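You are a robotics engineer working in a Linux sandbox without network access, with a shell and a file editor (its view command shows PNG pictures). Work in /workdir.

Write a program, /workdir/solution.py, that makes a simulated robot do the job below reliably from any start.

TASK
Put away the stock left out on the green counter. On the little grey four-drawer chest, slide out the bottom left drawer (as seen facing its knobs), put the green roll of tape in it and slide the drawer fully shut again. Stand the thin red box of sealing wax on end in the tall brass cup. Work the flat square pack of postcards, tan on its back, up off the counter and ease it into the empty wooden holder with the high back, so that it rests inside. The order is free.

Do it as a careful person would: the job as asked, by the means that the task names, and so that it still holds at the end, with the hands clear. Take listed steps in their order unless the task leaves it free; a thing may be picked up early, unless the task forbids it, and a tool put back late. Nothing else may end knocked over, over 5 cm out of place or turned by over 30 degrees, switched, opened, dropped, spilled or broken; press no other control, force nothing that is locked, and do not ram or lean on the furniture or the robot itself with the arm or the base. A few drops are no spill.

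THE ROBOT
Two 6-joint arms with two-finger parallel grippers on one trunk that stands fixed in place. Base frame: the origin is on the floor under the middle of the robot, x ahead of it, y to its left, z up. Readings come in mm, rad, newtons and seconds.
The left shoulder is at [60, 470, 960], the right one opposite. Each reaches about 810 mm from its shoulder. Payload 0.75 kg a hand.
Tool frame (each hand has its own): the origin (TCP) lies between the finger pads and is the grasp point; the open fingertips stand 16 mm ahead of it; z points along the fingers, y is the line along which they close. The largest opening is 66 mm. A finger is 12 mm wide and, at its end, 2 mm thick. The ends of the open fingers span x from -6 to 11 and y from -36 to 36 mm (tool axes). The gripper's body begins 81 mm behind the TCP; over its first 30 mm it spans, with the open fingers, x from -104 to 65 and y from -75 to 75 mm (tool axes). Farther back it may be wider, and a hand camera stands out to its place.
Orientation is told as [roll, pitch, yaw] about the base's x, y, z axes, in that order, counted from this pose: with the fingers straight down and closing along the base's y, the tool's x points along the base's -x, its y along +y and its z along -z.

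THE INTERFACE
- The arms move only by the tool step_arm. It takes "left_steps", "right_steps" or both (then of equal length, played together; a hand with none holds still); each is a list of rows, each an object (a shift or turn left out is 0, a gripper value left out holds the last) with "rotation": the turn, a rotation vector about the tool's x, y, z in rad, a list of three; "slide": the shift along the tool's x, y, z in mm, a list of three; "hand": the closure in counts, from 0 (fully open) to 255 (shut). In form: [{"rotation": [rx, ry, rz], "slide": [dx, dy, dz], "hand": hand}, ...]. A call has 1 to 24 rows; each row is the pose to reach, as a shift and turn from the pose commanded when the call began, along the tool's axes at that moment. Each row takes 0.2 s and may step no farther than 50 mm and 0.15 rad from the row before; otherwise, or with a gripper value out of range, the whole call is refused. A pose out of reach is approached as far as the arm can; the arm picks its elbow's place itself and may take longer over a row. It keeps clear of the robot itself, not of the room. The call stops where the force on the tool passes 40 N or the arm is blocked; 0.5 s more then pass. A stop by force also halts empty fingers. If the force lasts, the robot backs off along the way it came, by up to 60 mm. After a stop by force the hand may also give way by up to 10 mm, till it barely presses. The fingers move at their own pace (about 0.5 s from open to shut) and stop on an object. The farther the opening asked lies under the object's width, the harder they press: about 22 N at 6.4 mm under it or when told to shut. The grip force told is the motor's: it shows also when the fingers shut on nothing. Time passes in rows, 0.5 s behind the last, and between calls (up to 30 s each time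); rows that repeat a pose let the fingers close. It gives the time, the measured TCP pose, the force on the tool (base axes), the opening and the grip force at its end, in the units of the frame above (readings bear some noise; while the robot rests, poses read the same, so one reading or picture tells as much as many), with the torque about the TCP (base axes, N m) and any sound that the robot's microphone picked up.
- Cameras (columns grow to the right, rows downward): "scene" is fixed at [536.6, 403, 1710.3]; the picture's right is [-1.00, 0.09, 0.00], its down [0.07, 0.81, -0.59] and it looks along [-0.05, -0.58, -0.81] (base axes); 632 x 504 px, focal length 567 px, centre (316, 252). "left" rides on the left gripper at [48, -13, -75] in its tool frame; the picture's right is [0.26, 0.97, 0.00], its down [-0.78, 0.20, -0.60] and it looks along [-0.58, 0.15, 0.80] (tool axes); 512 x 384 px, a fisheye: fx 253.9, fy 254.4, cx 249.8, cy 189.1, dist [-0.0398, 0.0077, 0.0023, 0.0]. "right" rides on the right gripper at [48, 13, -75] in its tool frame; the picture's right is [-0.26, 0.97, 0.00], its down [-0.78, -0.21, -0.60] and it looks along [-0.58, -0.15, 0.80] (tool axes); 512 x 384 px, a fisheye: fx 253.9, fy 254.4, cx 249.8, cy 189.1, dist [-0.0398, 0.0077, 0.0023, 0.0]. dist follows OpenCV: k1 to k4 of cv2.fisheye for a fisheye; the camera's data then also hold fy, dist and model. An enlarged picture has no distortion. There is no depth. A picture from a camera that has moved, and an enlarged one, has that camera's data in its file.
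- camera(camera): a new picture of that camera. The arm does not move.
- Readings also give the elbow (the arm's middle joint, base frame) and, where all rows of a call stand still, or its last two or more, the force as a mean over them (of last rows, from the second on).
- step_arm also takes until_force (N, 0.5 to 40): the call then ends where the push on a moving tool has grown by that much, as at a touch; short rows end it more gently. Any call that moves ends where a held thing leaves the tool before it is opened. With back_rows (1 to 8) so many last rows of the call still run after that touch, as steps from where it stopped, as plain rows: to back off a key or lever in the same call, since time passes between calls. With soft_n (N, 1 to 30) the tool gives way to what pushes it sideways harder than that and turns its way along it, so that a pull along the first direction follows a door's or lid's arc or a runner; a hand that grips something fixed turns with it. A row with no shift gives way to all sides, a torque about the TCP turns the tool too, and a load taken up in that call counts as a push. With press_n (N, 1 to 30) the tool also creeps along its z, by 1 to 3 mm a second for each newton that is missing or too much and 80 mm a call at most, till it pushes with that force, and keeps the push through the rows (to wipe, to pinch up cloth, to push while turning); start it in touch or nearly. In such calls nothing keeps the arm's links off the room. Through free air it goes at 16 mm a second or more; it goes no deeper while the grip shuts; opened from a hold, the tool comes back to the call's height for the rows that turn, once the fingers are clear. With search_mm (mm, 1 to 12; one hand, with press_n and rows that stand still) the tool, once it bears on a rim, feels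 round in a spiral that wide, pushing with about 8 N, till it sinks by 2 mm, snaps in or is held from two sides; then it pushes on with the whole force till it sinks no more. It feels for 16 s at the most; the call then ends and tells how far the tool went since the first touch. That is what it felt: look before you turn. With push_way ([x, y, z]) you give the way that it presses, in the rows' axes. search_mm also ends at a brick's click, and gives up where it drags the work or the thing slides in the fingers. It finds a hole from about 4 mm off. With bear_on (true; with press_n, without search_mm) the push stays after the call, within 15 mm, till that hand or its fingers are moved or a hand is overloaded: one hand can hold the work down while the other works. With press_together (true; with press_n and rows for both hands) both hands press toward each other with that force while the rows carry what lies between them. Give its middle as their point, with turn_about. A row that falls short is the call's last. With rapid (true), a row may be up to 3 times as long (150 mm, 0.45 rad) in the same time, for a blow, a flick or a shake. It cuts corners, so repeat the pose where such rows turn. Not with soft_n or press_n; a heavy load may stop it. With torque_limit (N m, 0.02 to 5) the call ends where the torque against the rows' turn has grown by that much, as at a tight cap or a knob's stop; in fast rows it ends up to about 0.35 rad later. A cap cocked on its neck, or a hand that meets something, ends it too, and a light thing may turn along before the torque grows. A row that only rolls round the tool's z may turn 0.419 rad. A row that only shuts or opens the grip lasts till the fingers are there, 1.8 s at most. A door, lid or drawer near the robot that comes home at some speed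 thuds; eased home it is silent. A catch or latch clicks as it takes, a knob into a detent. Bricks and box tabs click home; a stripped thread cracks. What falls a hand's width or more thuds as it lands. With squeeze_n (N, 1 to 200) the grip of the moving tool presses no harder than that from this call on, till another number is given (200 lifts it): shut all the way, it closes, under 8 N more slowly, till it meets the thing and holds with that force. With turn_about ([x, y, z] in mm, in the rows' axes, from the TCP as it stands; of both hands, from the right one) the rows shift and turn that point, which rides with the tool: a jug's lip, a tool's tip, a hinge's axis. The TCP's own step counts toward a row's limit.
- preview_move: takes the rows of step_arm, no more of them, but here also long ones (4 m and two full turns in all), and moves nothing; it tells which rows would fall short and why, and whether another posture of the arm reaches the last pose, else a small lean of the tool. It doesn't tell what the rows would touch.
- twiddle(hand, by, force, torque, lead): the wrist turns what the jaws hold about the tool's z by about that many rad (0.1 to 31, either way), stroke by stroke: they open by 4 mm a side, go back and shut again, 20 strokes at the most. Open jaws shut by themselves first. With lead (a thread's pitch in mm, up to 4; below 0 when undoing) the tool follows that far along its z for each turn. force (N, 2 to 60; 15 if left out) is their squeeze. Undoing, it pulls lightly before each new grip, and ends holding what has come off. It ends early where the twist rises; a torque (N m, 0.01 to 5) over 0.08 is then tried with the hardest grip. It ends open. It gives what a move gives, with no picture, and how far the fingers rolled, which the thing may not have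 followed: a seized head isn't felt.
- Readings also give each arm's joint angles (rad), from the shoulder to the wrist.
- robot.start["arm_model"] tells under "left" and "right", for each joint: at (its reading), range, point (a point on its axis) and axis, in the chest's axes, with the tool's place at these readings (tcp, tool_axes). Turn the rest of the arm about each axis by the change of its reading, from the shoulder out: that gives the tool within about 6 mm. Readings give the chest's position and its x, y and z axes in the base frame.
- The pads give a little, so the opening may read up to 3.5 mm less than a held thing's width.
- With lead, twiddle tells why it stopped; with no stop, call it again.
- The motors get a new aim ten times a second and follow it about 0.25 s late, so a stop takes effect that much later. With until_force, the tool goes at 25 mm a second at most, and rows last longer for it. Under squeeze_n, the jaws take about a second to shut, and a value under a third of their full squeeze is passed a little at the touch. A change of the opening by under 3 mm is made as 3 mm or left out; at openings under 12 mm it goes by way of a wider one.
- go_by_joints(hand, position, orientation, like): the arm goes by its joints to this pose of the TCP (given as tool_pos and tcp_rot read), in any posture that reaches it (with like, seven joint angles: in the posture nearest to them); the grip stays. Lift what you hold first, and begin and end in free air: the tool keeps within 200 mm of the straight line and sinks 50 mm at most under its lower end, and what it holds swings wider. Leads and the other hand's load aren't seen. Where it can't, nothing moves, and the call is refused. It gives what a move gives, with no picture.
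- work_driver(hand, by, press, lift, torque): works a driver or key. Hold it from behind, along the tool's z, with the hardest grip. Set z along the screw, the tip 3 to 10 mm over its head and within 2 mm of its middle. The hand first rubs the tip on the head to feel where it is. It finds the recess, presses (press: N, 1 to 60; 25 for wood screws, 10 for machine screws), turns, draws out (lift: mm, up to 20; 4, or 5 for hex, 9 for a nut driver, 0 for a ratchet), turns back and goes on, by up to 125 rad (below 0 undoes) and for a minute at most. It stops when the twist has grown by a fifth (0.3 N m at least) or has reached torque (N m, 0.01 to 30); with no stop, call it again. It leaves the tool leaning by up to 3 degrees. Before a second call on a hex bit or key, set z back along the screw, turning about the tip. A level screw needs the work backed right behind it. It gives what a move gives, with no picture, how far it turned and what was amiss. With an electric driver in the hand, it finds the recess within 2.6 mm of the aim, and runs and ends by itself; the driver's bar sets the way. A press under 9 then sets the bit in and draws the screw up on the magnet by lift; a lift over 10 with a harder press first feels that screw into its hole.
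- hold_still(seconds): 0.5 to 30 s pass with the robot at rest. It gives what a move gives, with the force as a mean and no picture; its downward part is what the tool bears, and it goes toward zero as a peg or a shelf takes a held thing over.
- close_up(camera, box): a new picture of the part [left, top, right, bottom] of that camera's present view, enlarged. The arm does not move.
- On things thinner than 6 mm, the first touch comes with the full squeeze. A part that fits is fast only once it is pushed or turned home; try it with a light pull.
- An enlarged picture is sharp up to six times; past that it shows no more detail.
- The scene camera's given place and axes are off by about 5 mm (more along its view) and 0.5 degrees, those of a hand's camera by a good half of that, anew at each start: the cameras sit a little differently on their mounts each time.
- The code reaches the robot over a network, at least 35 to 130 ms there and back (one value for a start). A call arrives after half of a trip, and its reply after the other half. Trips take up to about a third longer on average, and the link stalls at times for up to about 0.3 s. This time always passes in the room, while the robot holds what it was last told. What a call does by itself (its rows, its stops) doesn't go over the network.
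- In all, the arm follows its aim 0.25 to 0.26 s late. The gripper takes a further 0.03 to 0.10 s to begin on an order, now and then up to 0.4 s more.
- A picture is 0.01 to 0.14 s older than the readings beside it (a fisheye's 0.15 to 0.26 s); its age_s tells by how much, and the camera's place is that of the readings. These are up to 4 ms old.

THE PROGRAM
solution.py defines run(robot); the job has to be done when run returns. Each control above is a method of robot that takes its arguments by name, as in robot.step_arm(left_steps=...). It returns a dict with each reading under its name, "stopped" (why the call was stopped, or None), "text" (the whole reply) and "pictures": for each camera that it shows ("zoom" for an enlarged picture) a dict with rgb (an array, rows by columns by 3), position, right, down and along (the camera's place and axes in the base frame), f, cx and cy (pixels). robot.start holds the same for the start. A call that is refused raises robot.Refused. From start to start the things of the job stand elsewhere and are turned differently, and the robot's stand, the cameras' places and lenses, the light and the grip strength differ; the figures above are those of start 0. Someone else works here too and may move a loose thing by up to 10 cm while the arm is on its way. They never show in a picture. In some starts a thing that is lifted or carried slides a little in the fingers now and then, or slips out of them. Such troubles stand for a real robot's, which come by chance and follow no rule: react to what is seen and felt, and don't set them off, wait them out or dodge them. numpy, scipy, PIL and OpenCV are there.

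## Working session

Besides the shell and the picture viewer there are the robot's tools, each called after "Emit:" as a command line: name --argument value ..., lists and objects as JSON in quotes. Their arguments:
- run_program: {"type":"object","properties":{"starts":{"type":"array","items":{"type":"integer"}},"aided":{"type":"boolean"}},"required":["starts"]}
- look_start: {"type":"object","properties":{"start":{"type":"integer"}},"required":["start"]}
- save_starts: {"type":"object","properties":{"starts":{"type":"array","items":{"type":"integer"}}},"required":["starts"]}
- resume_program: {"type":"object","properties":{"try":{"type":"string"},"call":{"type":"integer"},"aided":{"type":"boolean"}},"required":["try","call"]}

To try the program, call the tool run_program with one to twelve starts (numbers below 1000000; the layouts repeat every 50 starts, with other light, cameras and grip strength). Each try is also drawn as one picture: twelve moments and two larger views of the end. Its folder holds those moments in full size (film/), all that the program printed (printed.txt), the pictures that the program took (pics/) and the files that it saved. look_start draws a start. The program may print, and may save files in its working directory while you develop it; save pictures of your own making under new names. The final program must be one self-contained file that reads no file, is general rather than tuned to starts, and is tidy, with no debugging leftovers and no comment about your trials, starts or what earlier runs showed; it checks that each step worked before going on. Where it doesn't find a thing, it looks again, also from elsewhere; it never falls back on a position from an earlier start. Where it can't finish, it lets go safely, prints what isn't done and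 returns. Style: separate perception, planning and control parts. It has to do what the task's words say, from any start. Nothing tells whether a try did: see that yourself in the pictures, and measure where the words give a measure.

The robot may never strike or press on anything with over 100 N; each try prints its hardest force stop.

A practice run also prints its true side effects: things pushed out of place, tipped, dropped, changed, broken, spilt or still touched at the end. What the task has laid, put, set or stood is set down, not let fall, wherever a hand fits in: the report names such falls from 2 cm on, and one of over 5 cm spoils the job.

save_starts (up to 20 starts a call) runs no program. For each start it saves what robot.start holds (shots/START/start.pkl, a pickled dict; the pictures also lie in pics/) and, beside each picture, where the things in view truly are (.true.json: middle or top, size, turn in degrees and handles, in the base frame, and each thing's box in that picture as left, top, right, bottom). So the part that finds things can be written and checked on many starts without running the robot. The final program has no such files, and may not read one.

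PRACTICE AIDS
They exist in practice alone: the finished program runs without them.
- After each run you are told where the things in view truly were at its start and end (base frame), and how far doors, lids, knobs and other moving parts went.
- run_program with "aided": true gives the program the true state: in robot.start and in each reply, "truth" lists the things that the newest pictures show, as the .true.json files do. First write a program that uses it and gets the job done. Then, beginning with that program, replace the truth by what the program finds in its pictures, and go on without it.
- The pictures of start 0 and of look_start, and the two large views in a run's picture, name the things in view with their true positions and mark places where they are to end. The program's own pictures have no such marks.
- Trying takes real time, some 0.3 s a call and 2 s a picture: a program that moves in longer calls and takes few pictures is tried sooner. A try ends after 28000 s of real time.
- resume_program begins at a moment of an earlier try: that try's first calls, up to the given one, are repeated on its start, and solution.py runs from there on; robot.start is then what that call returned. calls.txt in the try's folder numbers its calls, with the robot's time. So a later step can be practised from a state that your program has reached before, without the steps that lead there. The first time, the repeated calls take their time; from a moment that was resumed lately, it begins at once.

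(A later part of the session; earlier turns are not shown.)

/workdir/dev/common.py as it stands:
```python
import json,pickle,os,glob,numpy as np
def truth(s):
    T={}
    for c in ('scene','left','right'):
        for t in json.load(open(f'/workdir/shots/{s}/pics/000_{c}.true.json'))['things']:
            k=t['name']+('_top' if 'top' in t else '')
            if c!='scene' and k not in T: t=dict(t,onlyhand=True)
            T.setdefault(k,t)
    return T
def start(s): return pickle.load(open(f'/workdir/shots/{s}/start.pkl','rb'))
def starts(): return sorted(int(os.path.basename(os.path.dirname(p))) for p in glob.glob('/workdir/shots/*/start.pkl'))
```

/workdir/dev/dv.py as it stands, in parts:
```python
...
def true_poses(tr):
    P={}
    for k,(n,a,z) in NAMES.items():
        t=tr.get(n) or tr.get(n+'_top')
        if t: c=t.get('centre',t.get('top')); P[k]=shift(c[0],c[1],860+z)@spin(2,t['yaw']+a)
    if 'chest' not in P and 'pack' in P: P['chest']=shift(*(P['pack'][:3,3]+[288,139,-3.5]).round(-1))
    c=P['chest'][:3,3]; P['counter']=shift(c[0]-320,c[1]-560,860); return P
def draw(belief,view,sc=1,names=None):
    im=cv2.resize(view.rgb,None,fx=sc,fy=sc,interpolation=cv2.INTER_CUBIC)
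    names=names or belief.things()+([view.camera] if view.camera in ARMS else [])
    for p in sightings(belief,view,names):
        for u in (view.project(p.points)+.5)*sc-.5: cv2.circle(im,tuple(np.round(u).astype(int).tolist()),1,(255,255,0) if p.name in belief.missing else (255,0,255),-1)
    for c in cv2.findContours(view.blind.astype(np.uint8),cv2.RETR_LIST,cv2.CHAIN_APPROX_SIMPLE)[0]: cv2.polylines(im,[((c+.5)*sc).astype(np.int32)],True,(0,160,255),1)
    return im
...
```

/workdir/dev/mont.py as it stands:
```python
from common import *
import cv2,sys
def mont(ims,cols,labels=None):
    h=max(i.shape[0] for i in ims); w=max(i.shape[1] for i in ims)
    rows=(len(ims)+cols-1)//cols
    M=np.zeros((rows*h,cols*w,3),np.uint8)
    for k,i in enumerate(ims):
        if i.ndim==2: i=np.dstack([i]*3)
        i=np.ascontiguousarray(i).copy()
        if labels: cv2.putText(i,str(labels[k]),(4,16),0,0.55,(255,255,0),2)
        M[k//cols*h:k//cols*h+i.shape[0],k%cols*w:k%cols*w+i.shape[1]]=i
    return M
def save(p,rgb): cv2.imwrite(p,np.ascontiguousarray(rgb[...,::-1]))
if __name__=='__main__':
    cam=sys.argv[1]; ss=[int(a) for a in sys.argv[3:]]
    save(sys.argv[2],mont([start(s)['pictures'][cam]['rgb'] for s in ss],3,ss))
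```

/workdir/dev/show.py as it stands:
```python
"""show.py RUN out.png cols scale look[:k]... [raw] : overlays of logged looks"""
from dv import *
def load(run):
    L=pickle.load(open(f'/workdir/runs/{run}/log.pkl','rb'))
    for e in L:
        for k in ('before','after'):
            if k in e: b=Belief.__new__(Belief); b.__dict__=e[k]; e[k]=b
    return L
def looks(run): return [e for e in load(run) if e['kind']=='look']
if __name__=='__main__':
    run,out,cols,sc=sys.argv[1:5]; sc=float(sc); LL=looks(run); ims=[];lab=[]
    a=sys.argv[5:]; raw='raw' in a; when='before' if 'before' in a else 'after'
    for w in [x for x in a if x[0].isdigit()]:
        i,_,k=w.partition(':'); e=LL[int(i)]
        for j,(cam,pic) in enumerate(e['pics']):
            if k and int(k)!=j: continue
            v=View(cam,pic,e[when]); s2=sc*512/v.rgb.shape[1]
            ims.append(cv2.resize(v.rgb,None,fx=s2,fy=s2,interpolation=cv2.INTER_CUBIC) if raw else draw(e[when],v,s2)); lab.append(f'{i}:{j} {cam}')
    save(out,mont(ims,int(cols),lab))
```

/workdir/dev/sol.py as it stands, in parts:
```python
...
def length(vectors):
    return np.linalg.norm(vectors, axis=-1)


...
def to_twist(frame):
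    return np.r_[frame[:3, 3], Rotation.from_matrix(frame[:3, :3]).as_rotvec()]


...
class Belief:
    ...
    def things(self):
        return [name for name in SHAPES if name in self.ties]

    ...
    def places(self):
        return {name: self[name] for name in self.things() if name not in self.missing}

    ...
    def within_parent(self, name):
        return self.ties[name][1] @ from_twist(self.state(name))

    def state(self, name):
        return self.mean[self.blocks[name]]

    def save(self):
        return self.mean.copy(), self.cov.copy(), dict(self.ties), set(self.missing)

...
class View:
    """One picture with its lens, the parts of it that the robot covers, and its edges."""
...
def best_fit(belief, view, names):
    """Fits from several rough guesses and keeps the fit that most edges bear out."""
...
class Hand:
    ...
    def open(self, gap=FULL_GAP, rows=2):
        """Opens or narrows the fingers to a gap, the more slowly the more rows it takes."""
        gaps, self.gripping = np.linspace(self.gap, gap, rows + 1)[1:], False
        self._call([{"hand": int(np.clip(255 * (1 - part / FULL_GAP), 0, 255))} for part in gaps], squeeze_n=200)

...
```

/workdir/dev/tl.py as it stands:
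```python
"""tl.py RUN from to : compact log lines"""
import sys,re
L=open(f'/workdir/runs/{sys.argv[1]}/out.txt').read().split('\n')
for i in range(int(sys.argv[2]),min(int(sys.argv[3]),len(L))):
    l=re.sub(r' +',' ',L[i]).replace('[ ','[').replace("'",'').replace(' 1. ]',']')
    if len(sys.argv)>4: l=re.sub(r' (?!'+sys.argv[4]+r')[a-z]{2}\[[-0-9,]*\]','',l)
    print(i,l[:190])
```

```bash
cd /workdir/dev; cat > /tmp/a.py <<'E'
from dv import *
from show import load
for run in sys.argv[1:]:
  last=None
  for e in load(run):
    if e['kind']=='call':
        for t in e['r'].get('truth') or []:
            if t['name']=='third small drawer':
                c=np.r_[t['centre'][:2],t.get('yaw',0)]
                if last is None or length(c-last)>1.2: print(run,e['n'],c,{k:v for k,v in t.items() if 'slid' in k or 'open' in k}); last=c
E
./py /tmp/a.py 015_start2 015_start18;  python3 tl.py 015_start2 122 143 ch;  python3 tl.py 015_start2 189 215 pa
```

```text
015_start2 1 [597. -32.   0.] {'shut_open': [0.0, 50.0]}
015_start2 70 [601. -32.   0.] {'shut_open': [0.0, 50.0]}
015_start2 72 [603. -32.   0.] {'shut_open': [0.0, 50.0]}
015_start2 76 [602. -34.   0.] {'shut_open': [0.0, 50.0]}
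015_start2 77 [552. -34.   0.] {'shut_open': [0.0, 50.0]}
015_start2 132 [551. -35.   0.] {'shut_open': [0.0, 50.0]}
015_start2 144 [557. -35.   0.] {'shut_open': [0.0, 50.0]}
015_start2 148 [608. -35.   0.] {'shut_open': [0.0, 50.0]}
015_start18 1 [647. -32.   0.] {'shut_open': [0.0, 50.0]}
015_start18 128 [596. -32.   0.] {'shut_open': [0.0, 50.0]}
015_start18 197 [598. -32.   0.] {'shut_open': [0.0, 50.0]}
015_start18 200 [597. -31.   0.] {'shut_open': [0.0, 50.0]}
015_start18 201 [649. -30.   0.] {'shut_open': [0.0, 50.0]}
015_start18 202 [651. -31.   0.] {'shut_open': [0.0, 50.0]}
122  l 116 rows 5 to [440.7 6.3 935.8] err [1.5 1. 0.6] F [14. -12. -7.] gap 65.9 touch
123 PLAN rest the arm: 160 [260, 290, 1100] 0.0s
124  l 117 rows 20 to [260.4 291. 1099.7] err [-3. 0.8 4. ] F [8. -9. 5.] gap 65.9 
125 look 38 call 120 take_in [right, scene] 0.4s {} ch[-1,4,1]
126 look 39 call 120 locate [right, scene] 0.3s (tape, 1, 0.45, [6.4 -1.1 24.5]) ch[-1,4,1]
127 == lower right drawer (call 120)
128 PLAN put the tape into the drawer: 13 [135, 26, -4, 29, 60, -16, -22, 55] 14.6s
129  r 122 rows 13 to [512.4 -41.6 973.9] err [-1.6 -0.5 -1.1] F [-16. -20. -4.] gap 14.3 
130 look 40 call 124 take_in [right, scene] 0.4s {} ch[-2,3,1]
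131 look 41 call 124 locate [right, scene] 0.2s (tape, 1, 0.45, [6.2 -0.6 25.3]) ch[-2,3,1]
132 PLAN put the tape into the drawer: 14 [135, 26, -6, 28, 61, -16, -8, 58] 11.9s
133  r 125 rows 1 to [512.1 -48.3 975.7] err [-0.6 -1.1 -6.4] F [18. 20. 0.] gap 14.3 
134 look 42 call 127 take_in [right, scene] 0.3s {} ch[-2,3,1]
135 look 43 call 127 locate [right, scene] 0.2s (tape, 1, 0.21, [6. -0.6 24.3]) ch[-2,3,1]
136  r 128 rows 3 to [520.3 -48.6 962.8] err [-1.3 0.2 -1.3] F [-17. -16. -3.] gap 14.3 
137 look 44 call 130 take_in [right, scene] 0.2s {} ch[-2,3,1]
138 look 45 call 130 locate [right, scene] 0.2s (tape, 1, 0.32, [6. -0.4 25.3]) ch[-2,3,1]
139  r 131 rows 9 to [538.1 -51.5 931.4] err [0. -0.8 1.3] F [-17. -15. -0.] gap 14.3 touch
140 == let_go right 20.3 (call 131)
141 == confirm right tape (call 132)
142  r 133 rows 9 to [520.1 -72.1 974.1] err [-2. -1.7 -6.4] F [8. 10. -4.] gap 19.2 touch
189 == recover (call 175)
190  r 176 rows 9 to [271.8 -202.8 941.8] err [-0.7 -0.7 -0.7] F [0. -0. -10.] gap 6.4 touch
191 == stow_pack (call 176)
192 == find holder (call 176)
193 look 57 call 180 take_in [scene, scene, left, right] 4.2s {holder: 0.94} pa[-2,2,0]
194 == lower right holder (call 180)
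195 PLAN stand the pack in the holder: 109 [-90, -2, -7] 0.4s
196  r 182 rows 31 to [566.7 -343.9 1068.7] err [-2.5 0.2 -0.3] F [-29. -8. -14.] gap 6.4 
197 look 58 call 184 take_in [right, scene] 0.2s {} pa[-3,5,0]
198 look 59 call 184 locate [right, scene] 0.2s (pack, 1, 0.53, [-2.7 -1.2 53.8]) pa[-3,4,0]
199 PLAN stand the pack in the holder: 109 [-90, -2, -8] 0.4s
200  r 185 rows 1 to [564. -343.8 1071.8] err [0.2 -0. -3.8] F [32. 9. 12.] gap 6.4 
201 look 60 call 187 take_in [right, scene] 0.3s {} pa[-3,3,-2]
202 look 61 call 187 locate [right, scene] 0.2s (pack, 1, 0.66, [-2.7 -1.3 55.]) pa[-3,3,-2]
203  r 188 rows 15 to [563.1 -342.7 1011.7] err [-1.3 1.4 -2.7] F [28. 9. 8.] gap 6.4 
204  r 189 rows 1 to [563.1 -342.7 1011.7] err [-0.6 0.6 -2.8] F [23. 8. 4.] gap 6.4 
205  r 190 rows 1 to [563.1 -342.7 1011.7] err [-0. -0.3 -0.4] F [2. 0. -7.] gap 6.4 
206 look 62 call 192 take_in [right, scene] 0.2s {} pa[-3,4,-4]
207 look 63 call 192 locate [right, scene] 0.2s (pack, 1, 0.63, [-2.8 -1.6 57.5]) pa[-3,4,-4]
208  r 193 rows 11 to [562.4 -342.5 969.3] err [-1. 1. 1.5] F [11. 3. 12.] gap 6.4 touch
209 PLAN stand the pack in the holder: 109 [-90, -2, -8] 0.4s
210 == let_go right 26.970529334213634 (call 193)
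211  r 195 rows 11 to [558. -370.6 969.9] err [-1.5 0.4 3.8] F [21. 6. 2.] gap 26.7 touch
212 == confirm right pack (call 195)
213  r 196 rows 9 to [536.1 -349.7 1014.6] err [-0.4 -1.6 1.3] F [-0. -1. -8.] gap 26.7 touch
214 look 64 call 198 take_in [right, scene] 3.6s {pack: 0.39} pa[-3,3,2]
```

```bash
cd /workdir/dev; python3 tl.py 015_start18 2 68 wa | cut -c1-170
```

```text
2 look 2 call 0 take_in [scene, left, right] 11.4s {chest: 0.53, holder: 0.39, cup: 0.29, pack: 1.04, wax: 0.26, tape: 0.6} wa[-8,-3,5]
3 == stow_wax (call 2)
4 == find wax (call 2)
5 PLAN rest the arm: 160 [260, 290, 1100] 0.0s
6  l 3 rows 17 to [260. 290.3 1099.5] err [-0.3 0.1 -1.2] F [6. -8. 7.] gap 66.0 
7 PLAN rest the arm: 160 [260, 290, 1100] 0.0s
8  r 5 rows 17 to [260.2 -290.6 1099.3] err [1.6 -0.3 0.9] F [6. 8. 8.] gap 66.0 
9 look 3 call 10 take_in [scene, scene, left, right] 2.3s {cup: 0.49, wax: 0.62} wa[-4,-5,5]
10 == look_closely wax (call 10)
11 PLAN look closely: 134 [left, 0, 62, 230] 0.2s
12  l 11 rows 17 to [528. 264.1 1030.9] err [-0.3 -0.2 2.8] F [-15. 6. -5.] gap 66.0 
13 look 4 call 13 take_in [left, scene] 1.3s {cup: 0.29, wax: 0.37} wa[-5,-3,5]
14 == find cup (call 13)
15 PLAN rest the arm: 160 [260, 290, 1100] 0.1s
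16  l 14 rows 17 to [261.6 290.8 1098.3] err [0.2 -0.3 0.3] F [9. -7. 5.] gap 66.0 
17 look 5 call 19 take_in [scene, scene, left, right] 1.4s {cup: 0.52} wa[-5,-2,5]
18 == look_closely cup (call 19)
19 PLAN look closely: 133 [left, 0, 62, 230] 0.2s
20  l 20 rows 21 to [488.4 117.5 1053.5] err [-0.6 -1.1 2. ] F [-20. 15. -10.] gap 66.0 
21 look 6 call 22 take_in [left, scene] 1.3s {cup: 0.24} wa[-4,-2,5]
22 == with_room wax (call 22)
23 PLAN rest the arm: 160 [260, 290, 1100] 0.0s
24  l 23 rows 21 to [260.6 288.4 1100.6] err [-0.6 0.5 0.5] F [7. -7. 8.] gap 66.0 
25 SETBACK there is no room to stand the wax in the cup
26 == make_handy wax (call 24)
27 PLAN lift the wax: 101 [left, 180, 88, 54, 14] 1.2s
28 == pick wax left (call 24)
29 == reach wax left (call 24)
30  l 27 rows 28 to [564.8 235.7 972.4] err [-0.1 -0.9 2.5] F [-27. 12. -8.] gap 42.1 
31 look 7 call 29 take_in [left, scene] 0.7s {cup: 0.31} wa[-4,-3,5]
32  l 30 rows 7 to [563.9 236. 934.7] err [0.2 0.5 -1.2] F [29. -12. 2.] gap 42.1 
33 look 8 call 31 take_in [left] 0.3s {} wa[-3,-3,5]
34  l 32 rows 6 to [563.6 234.9 913. ] err [0.1 -0.3 2.9] F [29. -13. 2.] gap 42.1 
35  l 33 rows 1 to [563.6 234.9 913. ] err [0.5 1.7 -1.9] F [15. -6. 3.] gap 42.1 
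36  l 34 rows 1 to [563.6 234.9 913. ] err [1.3 -1. 2.3] F [-13. 6. -6.] gap 42.1 
37  l 35 rows 1 to [563.6 234.9 913. ] err [1. -0.1 2.3] F [4. -2. 1.] gap 42.1 
38  l 36 rows 1 to [563.6 234.9 913. ] err [0.5 0.2 1.4] F [8. -4. 2.] gap 42.1 
39 look 9 call 37 take_in [left] 0.1s {} wa[-3,-3,5]
40  l 38 rows 1 to [564.8 235.1 913.1] err [0.4 -0.8 0.6] F [-27. 12. -3.] gap 42.1 
41 == shut 200 (call 38)
42  gap 13.0
43  l 40 rows 6 to [565.3 234.5 948.6] err [-0. -0. -0.2] F [-29. 13. -8.] gap 13.0 touch
44 look 10 call 42 take_in [left, scene] 0.7s {cup: 0.34} wa[-3,-4,3]
45 look 11 call 42 locate [left, scene] 0.1s (wax, 1, 0.56, [3.4 0.1 26.2]) wa[-3,-4,3]
46 == put_down left (call 42)
47 PLAN put the wax down: 87 [100, 194, 179, -4] 3.2s
48  l 43 rows 12 to [427.9 191. 951.3] err [-1.5 -0.1 -4. ] F [17. -13. -0.] gap 13.0 
49 look 12 call 45 take_in [left, scene] 0.5s {} wa[2,0,0]
50 look 13 call 45 locate [left, scene] 0.1s (wax, 1, 0.33, [5. 0.1 27.4]) wa[-1,1,0]
51  l 46 rows 5 to [425.9 189.1 921.2] err [-2.3 -0.2 -1.2] F [2. -0. 5.] gap 13.0 
52  l 47 rows 1 to [426. 189.3 920. ] err [0.3 0.7 -1.1] F [-4. 1. -3.] gap 13.0 
53  l 48 rows 1 to [425.9 189.1 921.2] err [0.2 -0.4 0.1] F [10. -7. -5.] gap 13.0 
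54  l 49 rows 4 to [426. 189.3 911.1] err [-0.6 0.2 1.8] F [6. -4. 12.] gap 13.0 touch
55 == let_go left 25.0 (call 49)
56  l 51 rows 9 to [425. 190.4 959.2] err [-0.5 -0.7 -1.2] F [1. -0. -9.] gap 25.0 touch
57 == find wax (call 51)
58 PLAN rest the arm: 160 [260, 290, 1100] 0.0s
59  l 52 rows 16 to [259.3 287.9 1101.3] err [0.2 0.9 -1.7] F [6. -8. 8.] gap 25.0 
60 look 14 call 57 take_in [scene, scene, left, right] 4.4s {cup: 0.33, wax: 0.24} wa[-3,-5,1]
61 == look_closely wax (call 57)
62 PLAN look closely: 135 [left, 0, 62, 230] 0.2s
63  l 58 rows 10 to [394.9 224.5 1027.4] err [-0.5 0.5 -1.1] F [-10. 8. -4.] gap 66.0 
64 look 15 call 60 take_in [left, scene] 2.2s {wax: 0.16} wa[-3,-4,0]
65 == look_closely wax (call 60)
66 PLAN look closely: 133 [left, 0, 62, 230] 0.2s
67  l 61 rows 14 to [490.3 114.2 1053.1] err [-2.1 -0.5 -0.9] F [-19. 17. -11.] gap 66.0 
```

```bash
cd /workdir/dev; ./py show.py 015_start18 /tmp/a.png 4 0.9 14 15 6; ./py show.py 015_start18 /tmp/b.png 4 0.9 15 6 raw; python3 -c "
from PIL import Image
a,b=Image.open('/tmp/a.png'),Image.open('/tmp/b.png'); c=Image.new('RGB',(a.width,a.height+b.height)); c.paste(a,(0,0)); c.paste(b,(0,a.height)); c.save('/tmp/a.png')"
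```

```text
(no output)
```

View /tmp/a.png

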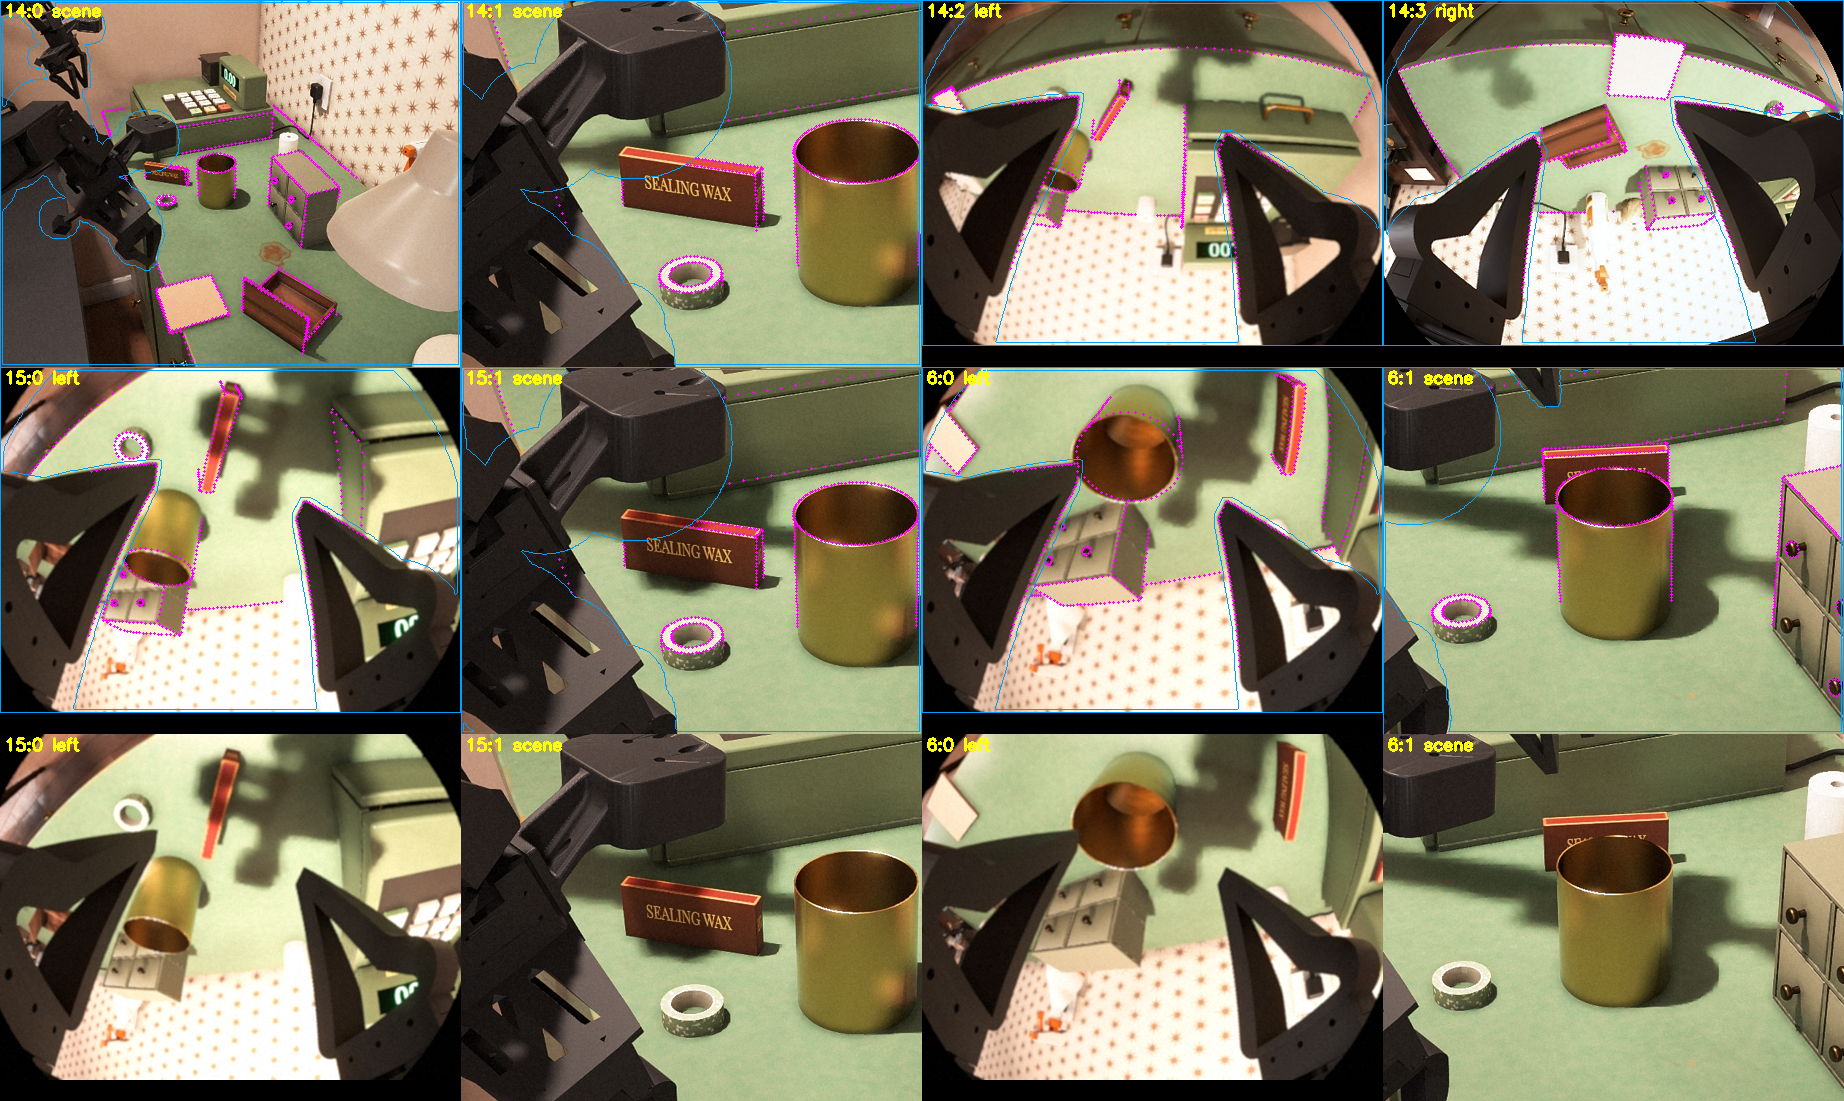

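```bash
cd /workdir/dev; cat > /tmp/a.py <<'E'
from dv import *
from show import looks
L=looks('015_start18')
for e in L[:5]+L[14:16]:
    b=e['after']; print(e['i'],{k:b[k][:3,3].round(1).tolist() for k in b.things()}); print('   ',to_twist(b['counter'])[3:]*1000,b.state('scene camera')*[1,1,1,1000,1000,1000],b.state('left joints')*1000)
print(true_poses(truth(18))['counter'][:3,3])
E
./py /tmp/a.py; ./py show.py 015_start18 /tmp/a.png 3 1.2 0 2
```

```text
0 {'counter': [330.3, -623.3, 860.0], 'chest': [651.7, -64.0, 859.9], 'holder': [515.2, -286.6, 859.9], 'cup': [515.4, 88.8, 860.0], 'tape': [397.0, 104.1, 867.5], 'pack': [363.2, -202.3, 863.5]}
    [-0.06  0.1  -0.05] [-0.46 -0.59 -5.55  5.09  3.13 -5.33] [0. 0. 0. 0. 0. 0.]
1 {'counter': [329.4, -627.1, 860.0], 'chest': [648.9, -68.0, 860.0], 'holder': [512.8, -290.8, 859.8], 'cup': [511.1, 82.5, 860.0], 'tape': [392.5, 97.3, 867.5], 'pack': [360.4, -208.7, 863.6]}
    [-0.26  0.12  4.73] [ -0.16   2.01 -10.47   4.26   0.99 -10.13] [  6.91  -8.26  -8.67 -28.51  12.27  58.52]
2 {'counter': [329.4, -626.1, 860.1], 'chest': [645.3, -69.4, 860.0], 'holder': [510.8, -289.8, 859.8], 'cup': [508.7, 81.0, 860.0], 'tape': [391.5, 94.9, 867.5], 'wax': [555.4, 236.6, 887.9], 'pack': [360.2, -207.5, 863.6]}
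    [ 5.39 -1.24  6.39] [ -1.13   1.82  -4.16   2.67   0.43 -10.83] [ -7.1   -2.1   -7.47 -16.97   5.01  46.9 ]
3 {'counter': [324.9, -629.6, 860.1], 'chest': [647.1, -72.8, 860.1], 'holder': [510.5, -293.6, 859.7], 'cup': [511.3, 79.0, 859.9], 'tape': [393.4, 94.1, 867.6], 'wax': [559.2, 235.0, 887.8], 'pack': [359.6, -210.4, 863.6]}
    [ 7.4  -2.02 -0.91] [ -3.26   4.79 -11.26   5.5    5.14  -7.31] [ -6.02  -1.69 -13.28 -10.2    7.32  60.95]
4 {'counter': [323.7, -628.8, 860.1], 'chest': [646.6, -70.9, 860.2], 'holder': [510.0, -292.3, 859.7], 'cup': [510.6, 80.6, 859.9], 'tape': [392.6, 95.8, 867.6], 'wax': [558.5, 237.3, 887.7], 'pack': [359.0, -209.2, 863.6]}
    [ 7.87 -1.74 -1.18] [ -3.68   5.44 -10.88   7.04   4.24  -8.38] [-10.25 -11.39  -5.65 -10.06   8.16  54.09]
14 {'counter': [325.0, -629.1, 860.1], 'chest': [648.3, -71.3, 860.4], 'holder': [511.1, -292.4, 859.6], 'cup': [512.0, 79.4, 860.0], 'tape': [394.0, 96.0, 867.7], 'wax': [420.0, 189.8, 883.7], 'pack': [360.1, -209.8, 863.6]}
    [ 6.92 -0.16 -1.91] [ -3.33   5.04 -12.17   6.86   5.46  -8.02] [  0.12  -6.25  -8.91 -17.41  12.24  62.18]
15 {'counter': [325.2, -629.4, 860.1], 'chest': [648.3, -71.8, 860.4], 'holder': [511.2, -293.0, 859.6], 'cup': [512.0, 78.6, 860.1], 'tape': [394.0, 95.4, 867.7], 'wax': [420.3, 191.2, 882.6], 'pack': [360.1, -210.4, 863.6]}
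    [ 6.76 -0.05 -1.87] [ -3.04   5.21 -12.73   6.72   5.39  -8.12] [ -1.46  -8.23  -5.85 -15.89  10.5   60.91]
[ 330. -630.  860.]
```

View /tmp/a.png

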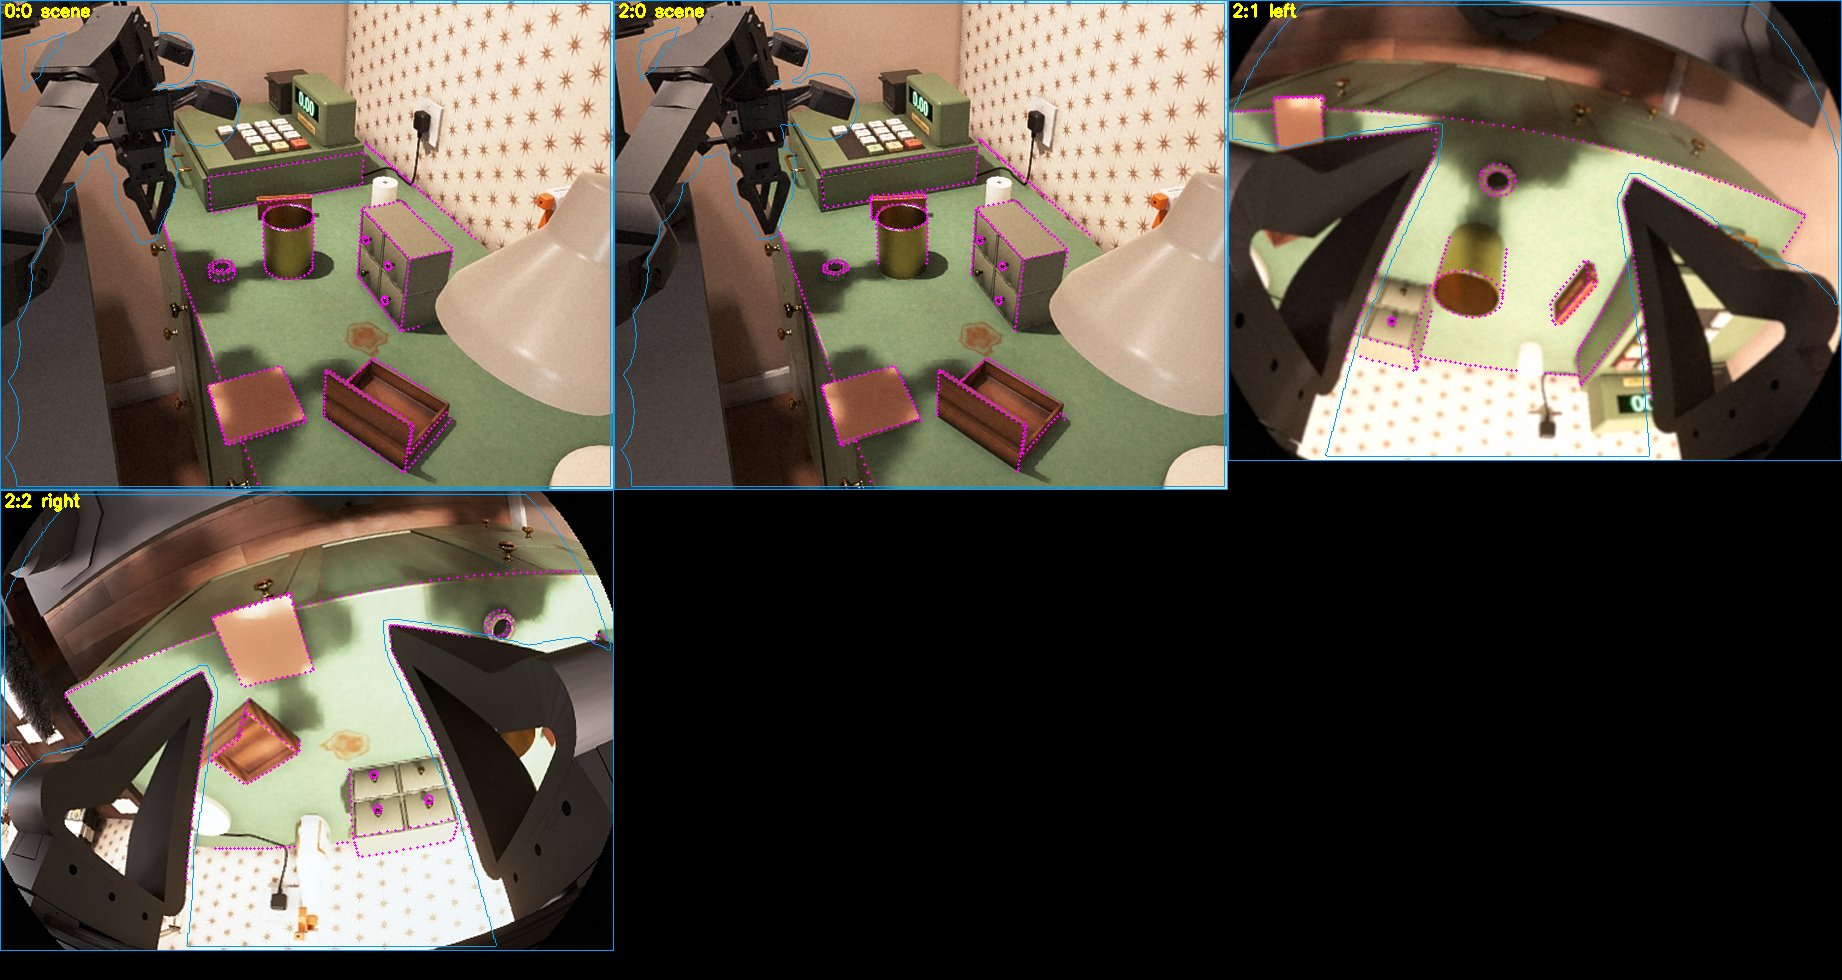

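```bash
cd /workdir/dev; python3 tl.py 015_start35 62 112 wa | cut -c1-150; grep -n "take the knob\|SETBACK" ../runs/015_start18/out.txt
```

```text
62  l 57 rows 7 to [393.9 -124.4 903.1] err [-0.2 -0.3 -0.2] F [-10. 19. 0.] gap 42.0 
63 look 16 call 58 take_in [left] 0.3s {} wa[-3,-3,1]
64  l 59 rows 6 to [403.5 -140.7 889.8] err [-0.9 -0.2 -0.3] F [-12. 20. 1.] gap 42.0 
65 look 17 call 60 take_in [left] 0.1s {} wa[-3,-3,1]
66  l 61 rows 1 to [403.9 -141. 889.9] err [-0.3 -0.7 -0.3] F [-12. 20. 0.] gap 42.0 
67 == shut 200 (call 61)
68  gap 13.0
69  l 63 rows 6 to [404.8 -141.9 924.8] err [-0.7 -0.1 -4.2] F [0. -1. -9.] gap 13.0 touch
70 look 18 call 65 take_in [left, scene] 0.4s {} wa[-3,-4,-6]
71 look 19 call 65 locate [left, scene] 0.1s (wax, 1, 0.11, [-23.5 0.3 40.8]) wa[-3,-4,-7]
72 look 20 call 65 locate [left, scene] 1.0s (wax, 9, 0.32, [-28.5 0.7 32.7]) wa[-4,-2,2]
73 == lower left cup (call 65)
74 PLAN stand the wax in the cup: 111 [33, 0, 0, 2, 0] 1.0s
75  l 67 rows 13 to [546.1 175.7 1087.9] err [0. -0.3 -2.7] F [15. -14. 4.] gap 13.0 
76 look 21 call 69 take_in [left, scene] 0.4s {} wa[-3,-9,3]
77 look 22 call 69 locate [left, scene] 0.1s (wax, 1, 0.11, [-29.6 -0.9 32.2]) wa[-2,-5,2]
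78 look 23 call 69 locate [left, scene] 1.0s (wax, 9, 0.3, [-27.9 -0.3 36.7]) wa[3,-5,1]
79 PLAN stand the wax in the cup: 115 [22, 0, 1, 0, 0] 0.9s
80  l 70 rows 2 to [547.4 175.6 1092. ] err [0.6 0.1 0.2] F [1. -2. -6.] gap 13.0 
81 look 24 call 72 take_in [left, scene] 0.4s {} wa[3,-4,0]
82 look 25 call 72 locate [left, scene] 0.2s (wax, 1, -0.02, [-31.9 1.1 38.2]) wa[1,-5,-6]
83 look 26 call 72 locate [left, scene] 0.9s (wax, 9, 0.16, [-29.3 -0. 32.]) wa[-1,-4,1]
84 SETBACK the wax has slid in the fingers
85 == recover (call 72)
86  l 73 rows 9 to [525.9 175.8 1136.8] err [-0.1 0.1 0.4] F [2. -0. -9.] gap 13.0 touch
87 == stow_wax (call 73)
88 == find cup (call 73)
89 look 27 call 77 take_in [scene, scene, left, right] 1.2s {cup: 0.51} wa[-1,-3,2]
90 == look_closely cup (call 77)
91 PLAN look closely: 113 [right, 0, 31, 231] 0.3s
92  r 79 rows 26 to [492.7 79.7 1013.6] err [-2.3 -0.4 -3.4] F [-17. -23. -6.] gap 66.1 
93 look 28 call 81 take_in [right, scene] 1.4s {cup: 0.49} wa[-1,-4,1]
94 == lower left cup (call 81)
95 PLAN rest the arm: 160 [260, 290, 1100] 0.0s
96  r 83 rows 25 to [260.1 -288.5 1098.2] err [0.3 1.3 4.4] F [6. 9. 6.] gap 66.1 
97 PLAN stand the wax in the cup: 113 [20, 0, 0, 2, 0] 0.9s
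98  l 85 rows 3 to [546.9 179.7 1091.8] err [-0.8 -0.2 -0.9] F [16. -12. 5.] gap 13.0 
99 look 29 call 87 take_in [left, scene] 0.4s {} wa[-1,-5,4]
100 look 30 call 87 locate [left, scene] 0.2s (wax, 1, 0.1, [-28.8 -0.6 32.]) wa[0,-3,3]
101 look 31 call 87 locate [left, scene] 0.9s (wax, 9, 0.17, [-28.2 -0.3 35.8]) wa[3,-4,1]
102 PLAN stand the wax in the cup: 115 [21, 0, 0, 0, 2] 0.9s
103  l 88 rows 1 to [542.2 178.4 1093.7] err [0.3 -1.1 -0.7] F [-12. 10. -9.] gap 13.0 
104 look 32 call 90 take_in [left, scene] 0.4s {} wa[3,-3,2]
105 look 33 call 90 locate [left, scene] 0.2s (wax, 1, -0.03, [-31.4 0.6 38.8]) wa[3,-5,-4]
106 look 34 call 90 locate [left, scene] 0.9s (wax, 9, 0.16, [-28.3 -0.3 35.8]) wa[3,-4,1]
107  l 91 rows 8 to [543.8 179.6 1062.3] err [0. -0.5 -1.8] F [1. -2. 6.] gap 13.0 
108 look 35 call 93 take_in [left, scene] 0.3s {} wa[2,-4,1]
109 look 36 call 93 locate [left, scene] 0.1s (wax, 1, -0.01, [-28.9 -0.2 36.6]) wa[1,-5,-1]
110 look 37 call 93 locate [left, scene] 0.9s (wax, 9, 0.17, [-28.9 -1. 31.8]) wa[-1,-3,3]
111  l 94 rows 8 to [544.2 178.4 1030.4] err [0.5 -1. -1.1] F [2. -1. 6.] gap 13.0 
26:SETBACK there is no room to stand the wax in the cup
122:SETBACK the wax is not to be seen
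134:PLAN take the knob: 96 ['right', 14, 26] 0.5s
217:SETBACK there is no room to take the knob
218:PLAN take the knob: 88 ['right', 14, 24] 0.4s
```

```bash
cd /workdir/dev; ./py show.py 015_start35 /tmp/a.png 4 0.9 17 18 20:0 26 34; ./py show.py 015_start35 /tmp/b.png 4 0.9 17 18:0 26:0 34:0 raw; cat > /tmp/stack.py <<'E'
from PIL import Image
a,b=Image.open('/tmp/a.png'),Image.open('/tmp/b.png'); c=Image.new('RGB',(max(a.width,b.width),a.height+b.height)); c.paste(a,(0,0)); c.paste(b,(0,a.height)); c.save('/tmp/a.png')
E
python3 /tmp/stack.py
```

```text
(no output)
```

View /tmp/a.png

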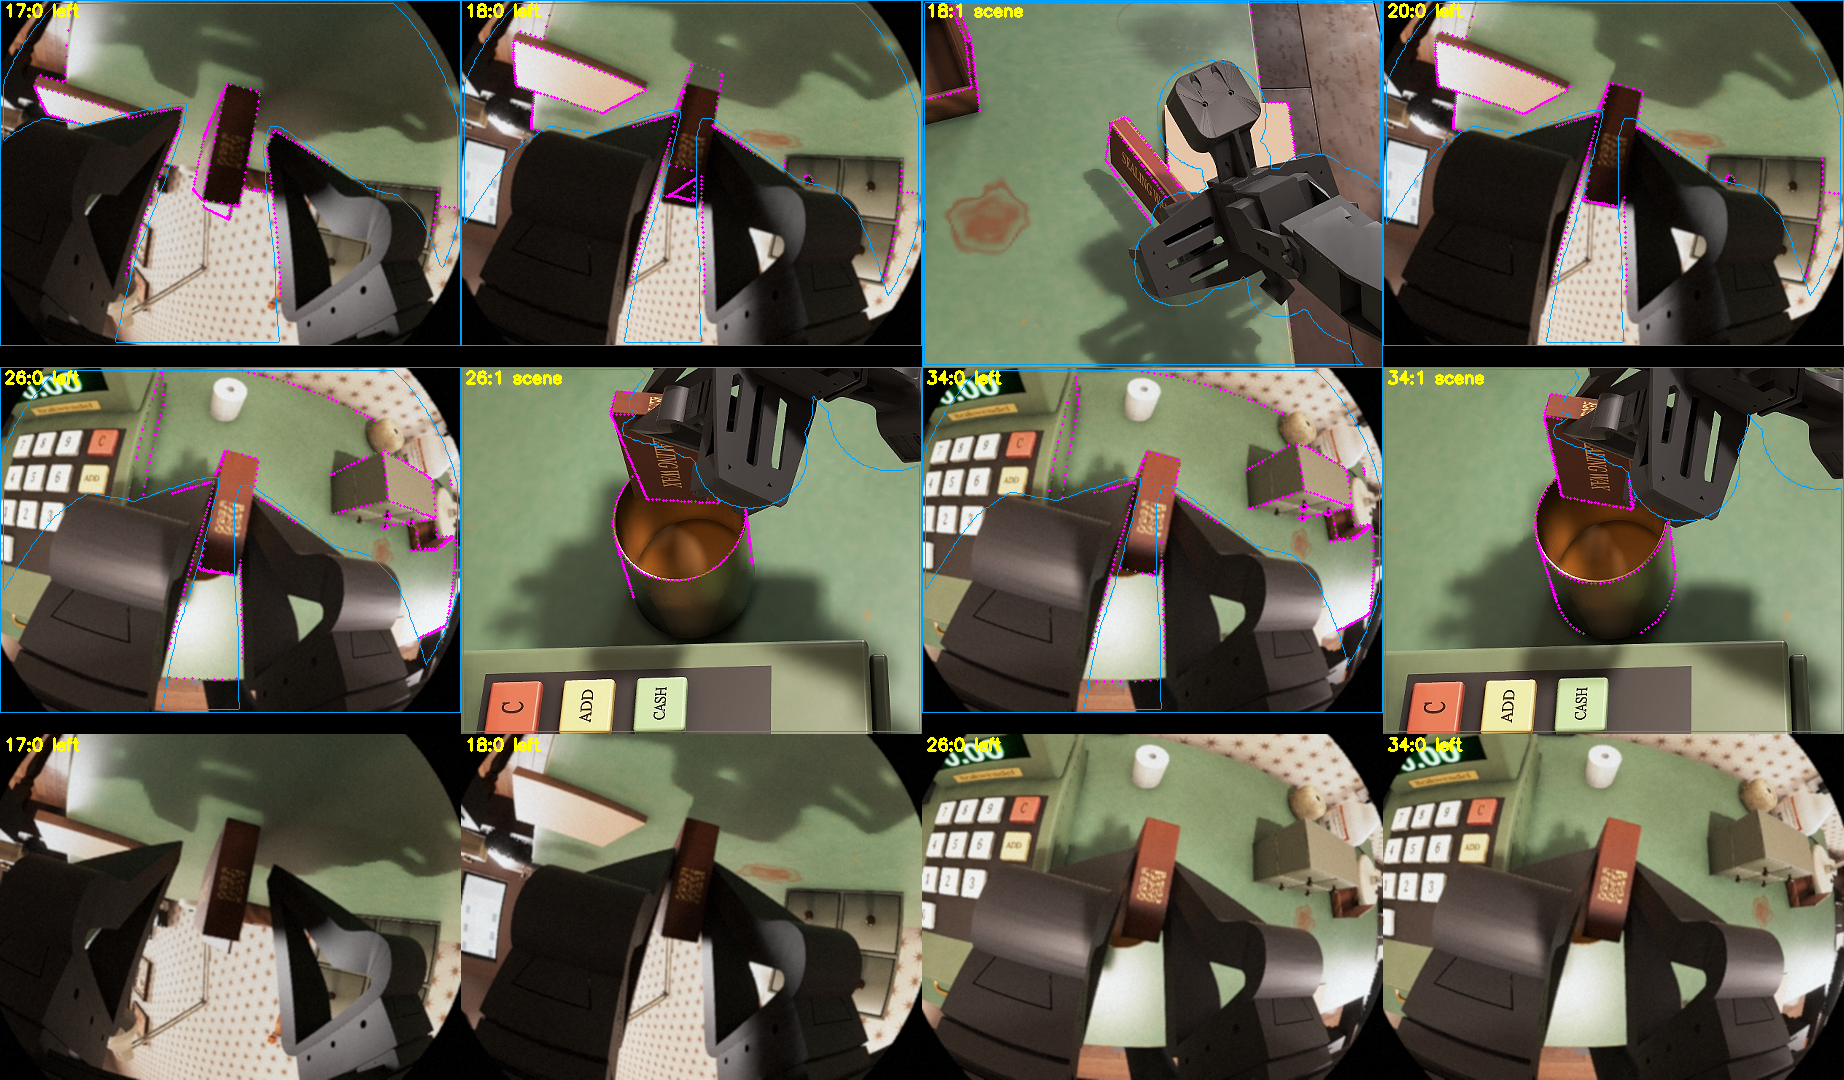

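```bash
cd /workdir/dev; cat > /tmp/a.py <<'E'
from dv import *
from show import looks
L=looks('015_start35')
e=L[18]; b=e['before']; print(to_twist(b.within_parent('wax')))
ims=[]
for cam,pic in e['pics']:
    v=View(cam,pic,b); ims.append(draw(b,v,1.5*512/v.rgb.shape[1]))
    p=best_fit(b,v,list(b.places())); print(cam,{k:(len(x.points),round(x.support,2)) for k,x in p.items()},to_twist(b.within_parent('wax')),b.state('left')*[1,1,1,1e3,1e3,1e3])
    ims.append(draw(b,v,1.5*512/v.rgb.shape[1]))
save('/tmp/a.png',mont(ims,2,list('abcd')))
E
./py /tmp/a.py
```

```text
[-26.71  -0.    37.07  -1.71  -1.71   0.78]
left {'counter': (38, 0.84), 'chest': (29, 0.51), 'holder': (32, 0.44), 'wax': (81, 0.4), 'pack': (107, 0.73)} [-24.     0.35  40.65  -1.8   -1.82   0.71] [ 1.66 -0.37  0.55 -9.35  0.29 -1.93]
scene {'counter': (13, 0.7), 'holder': (84, 0.86), 'wax': (102, 0.37), 'pack': (37, 0.86)} [-23.87   0.24  39.87  -1.81  -1.83   0.73] [  1.62  -0.56   0.44 -10.84   0.59  -1.81]
```

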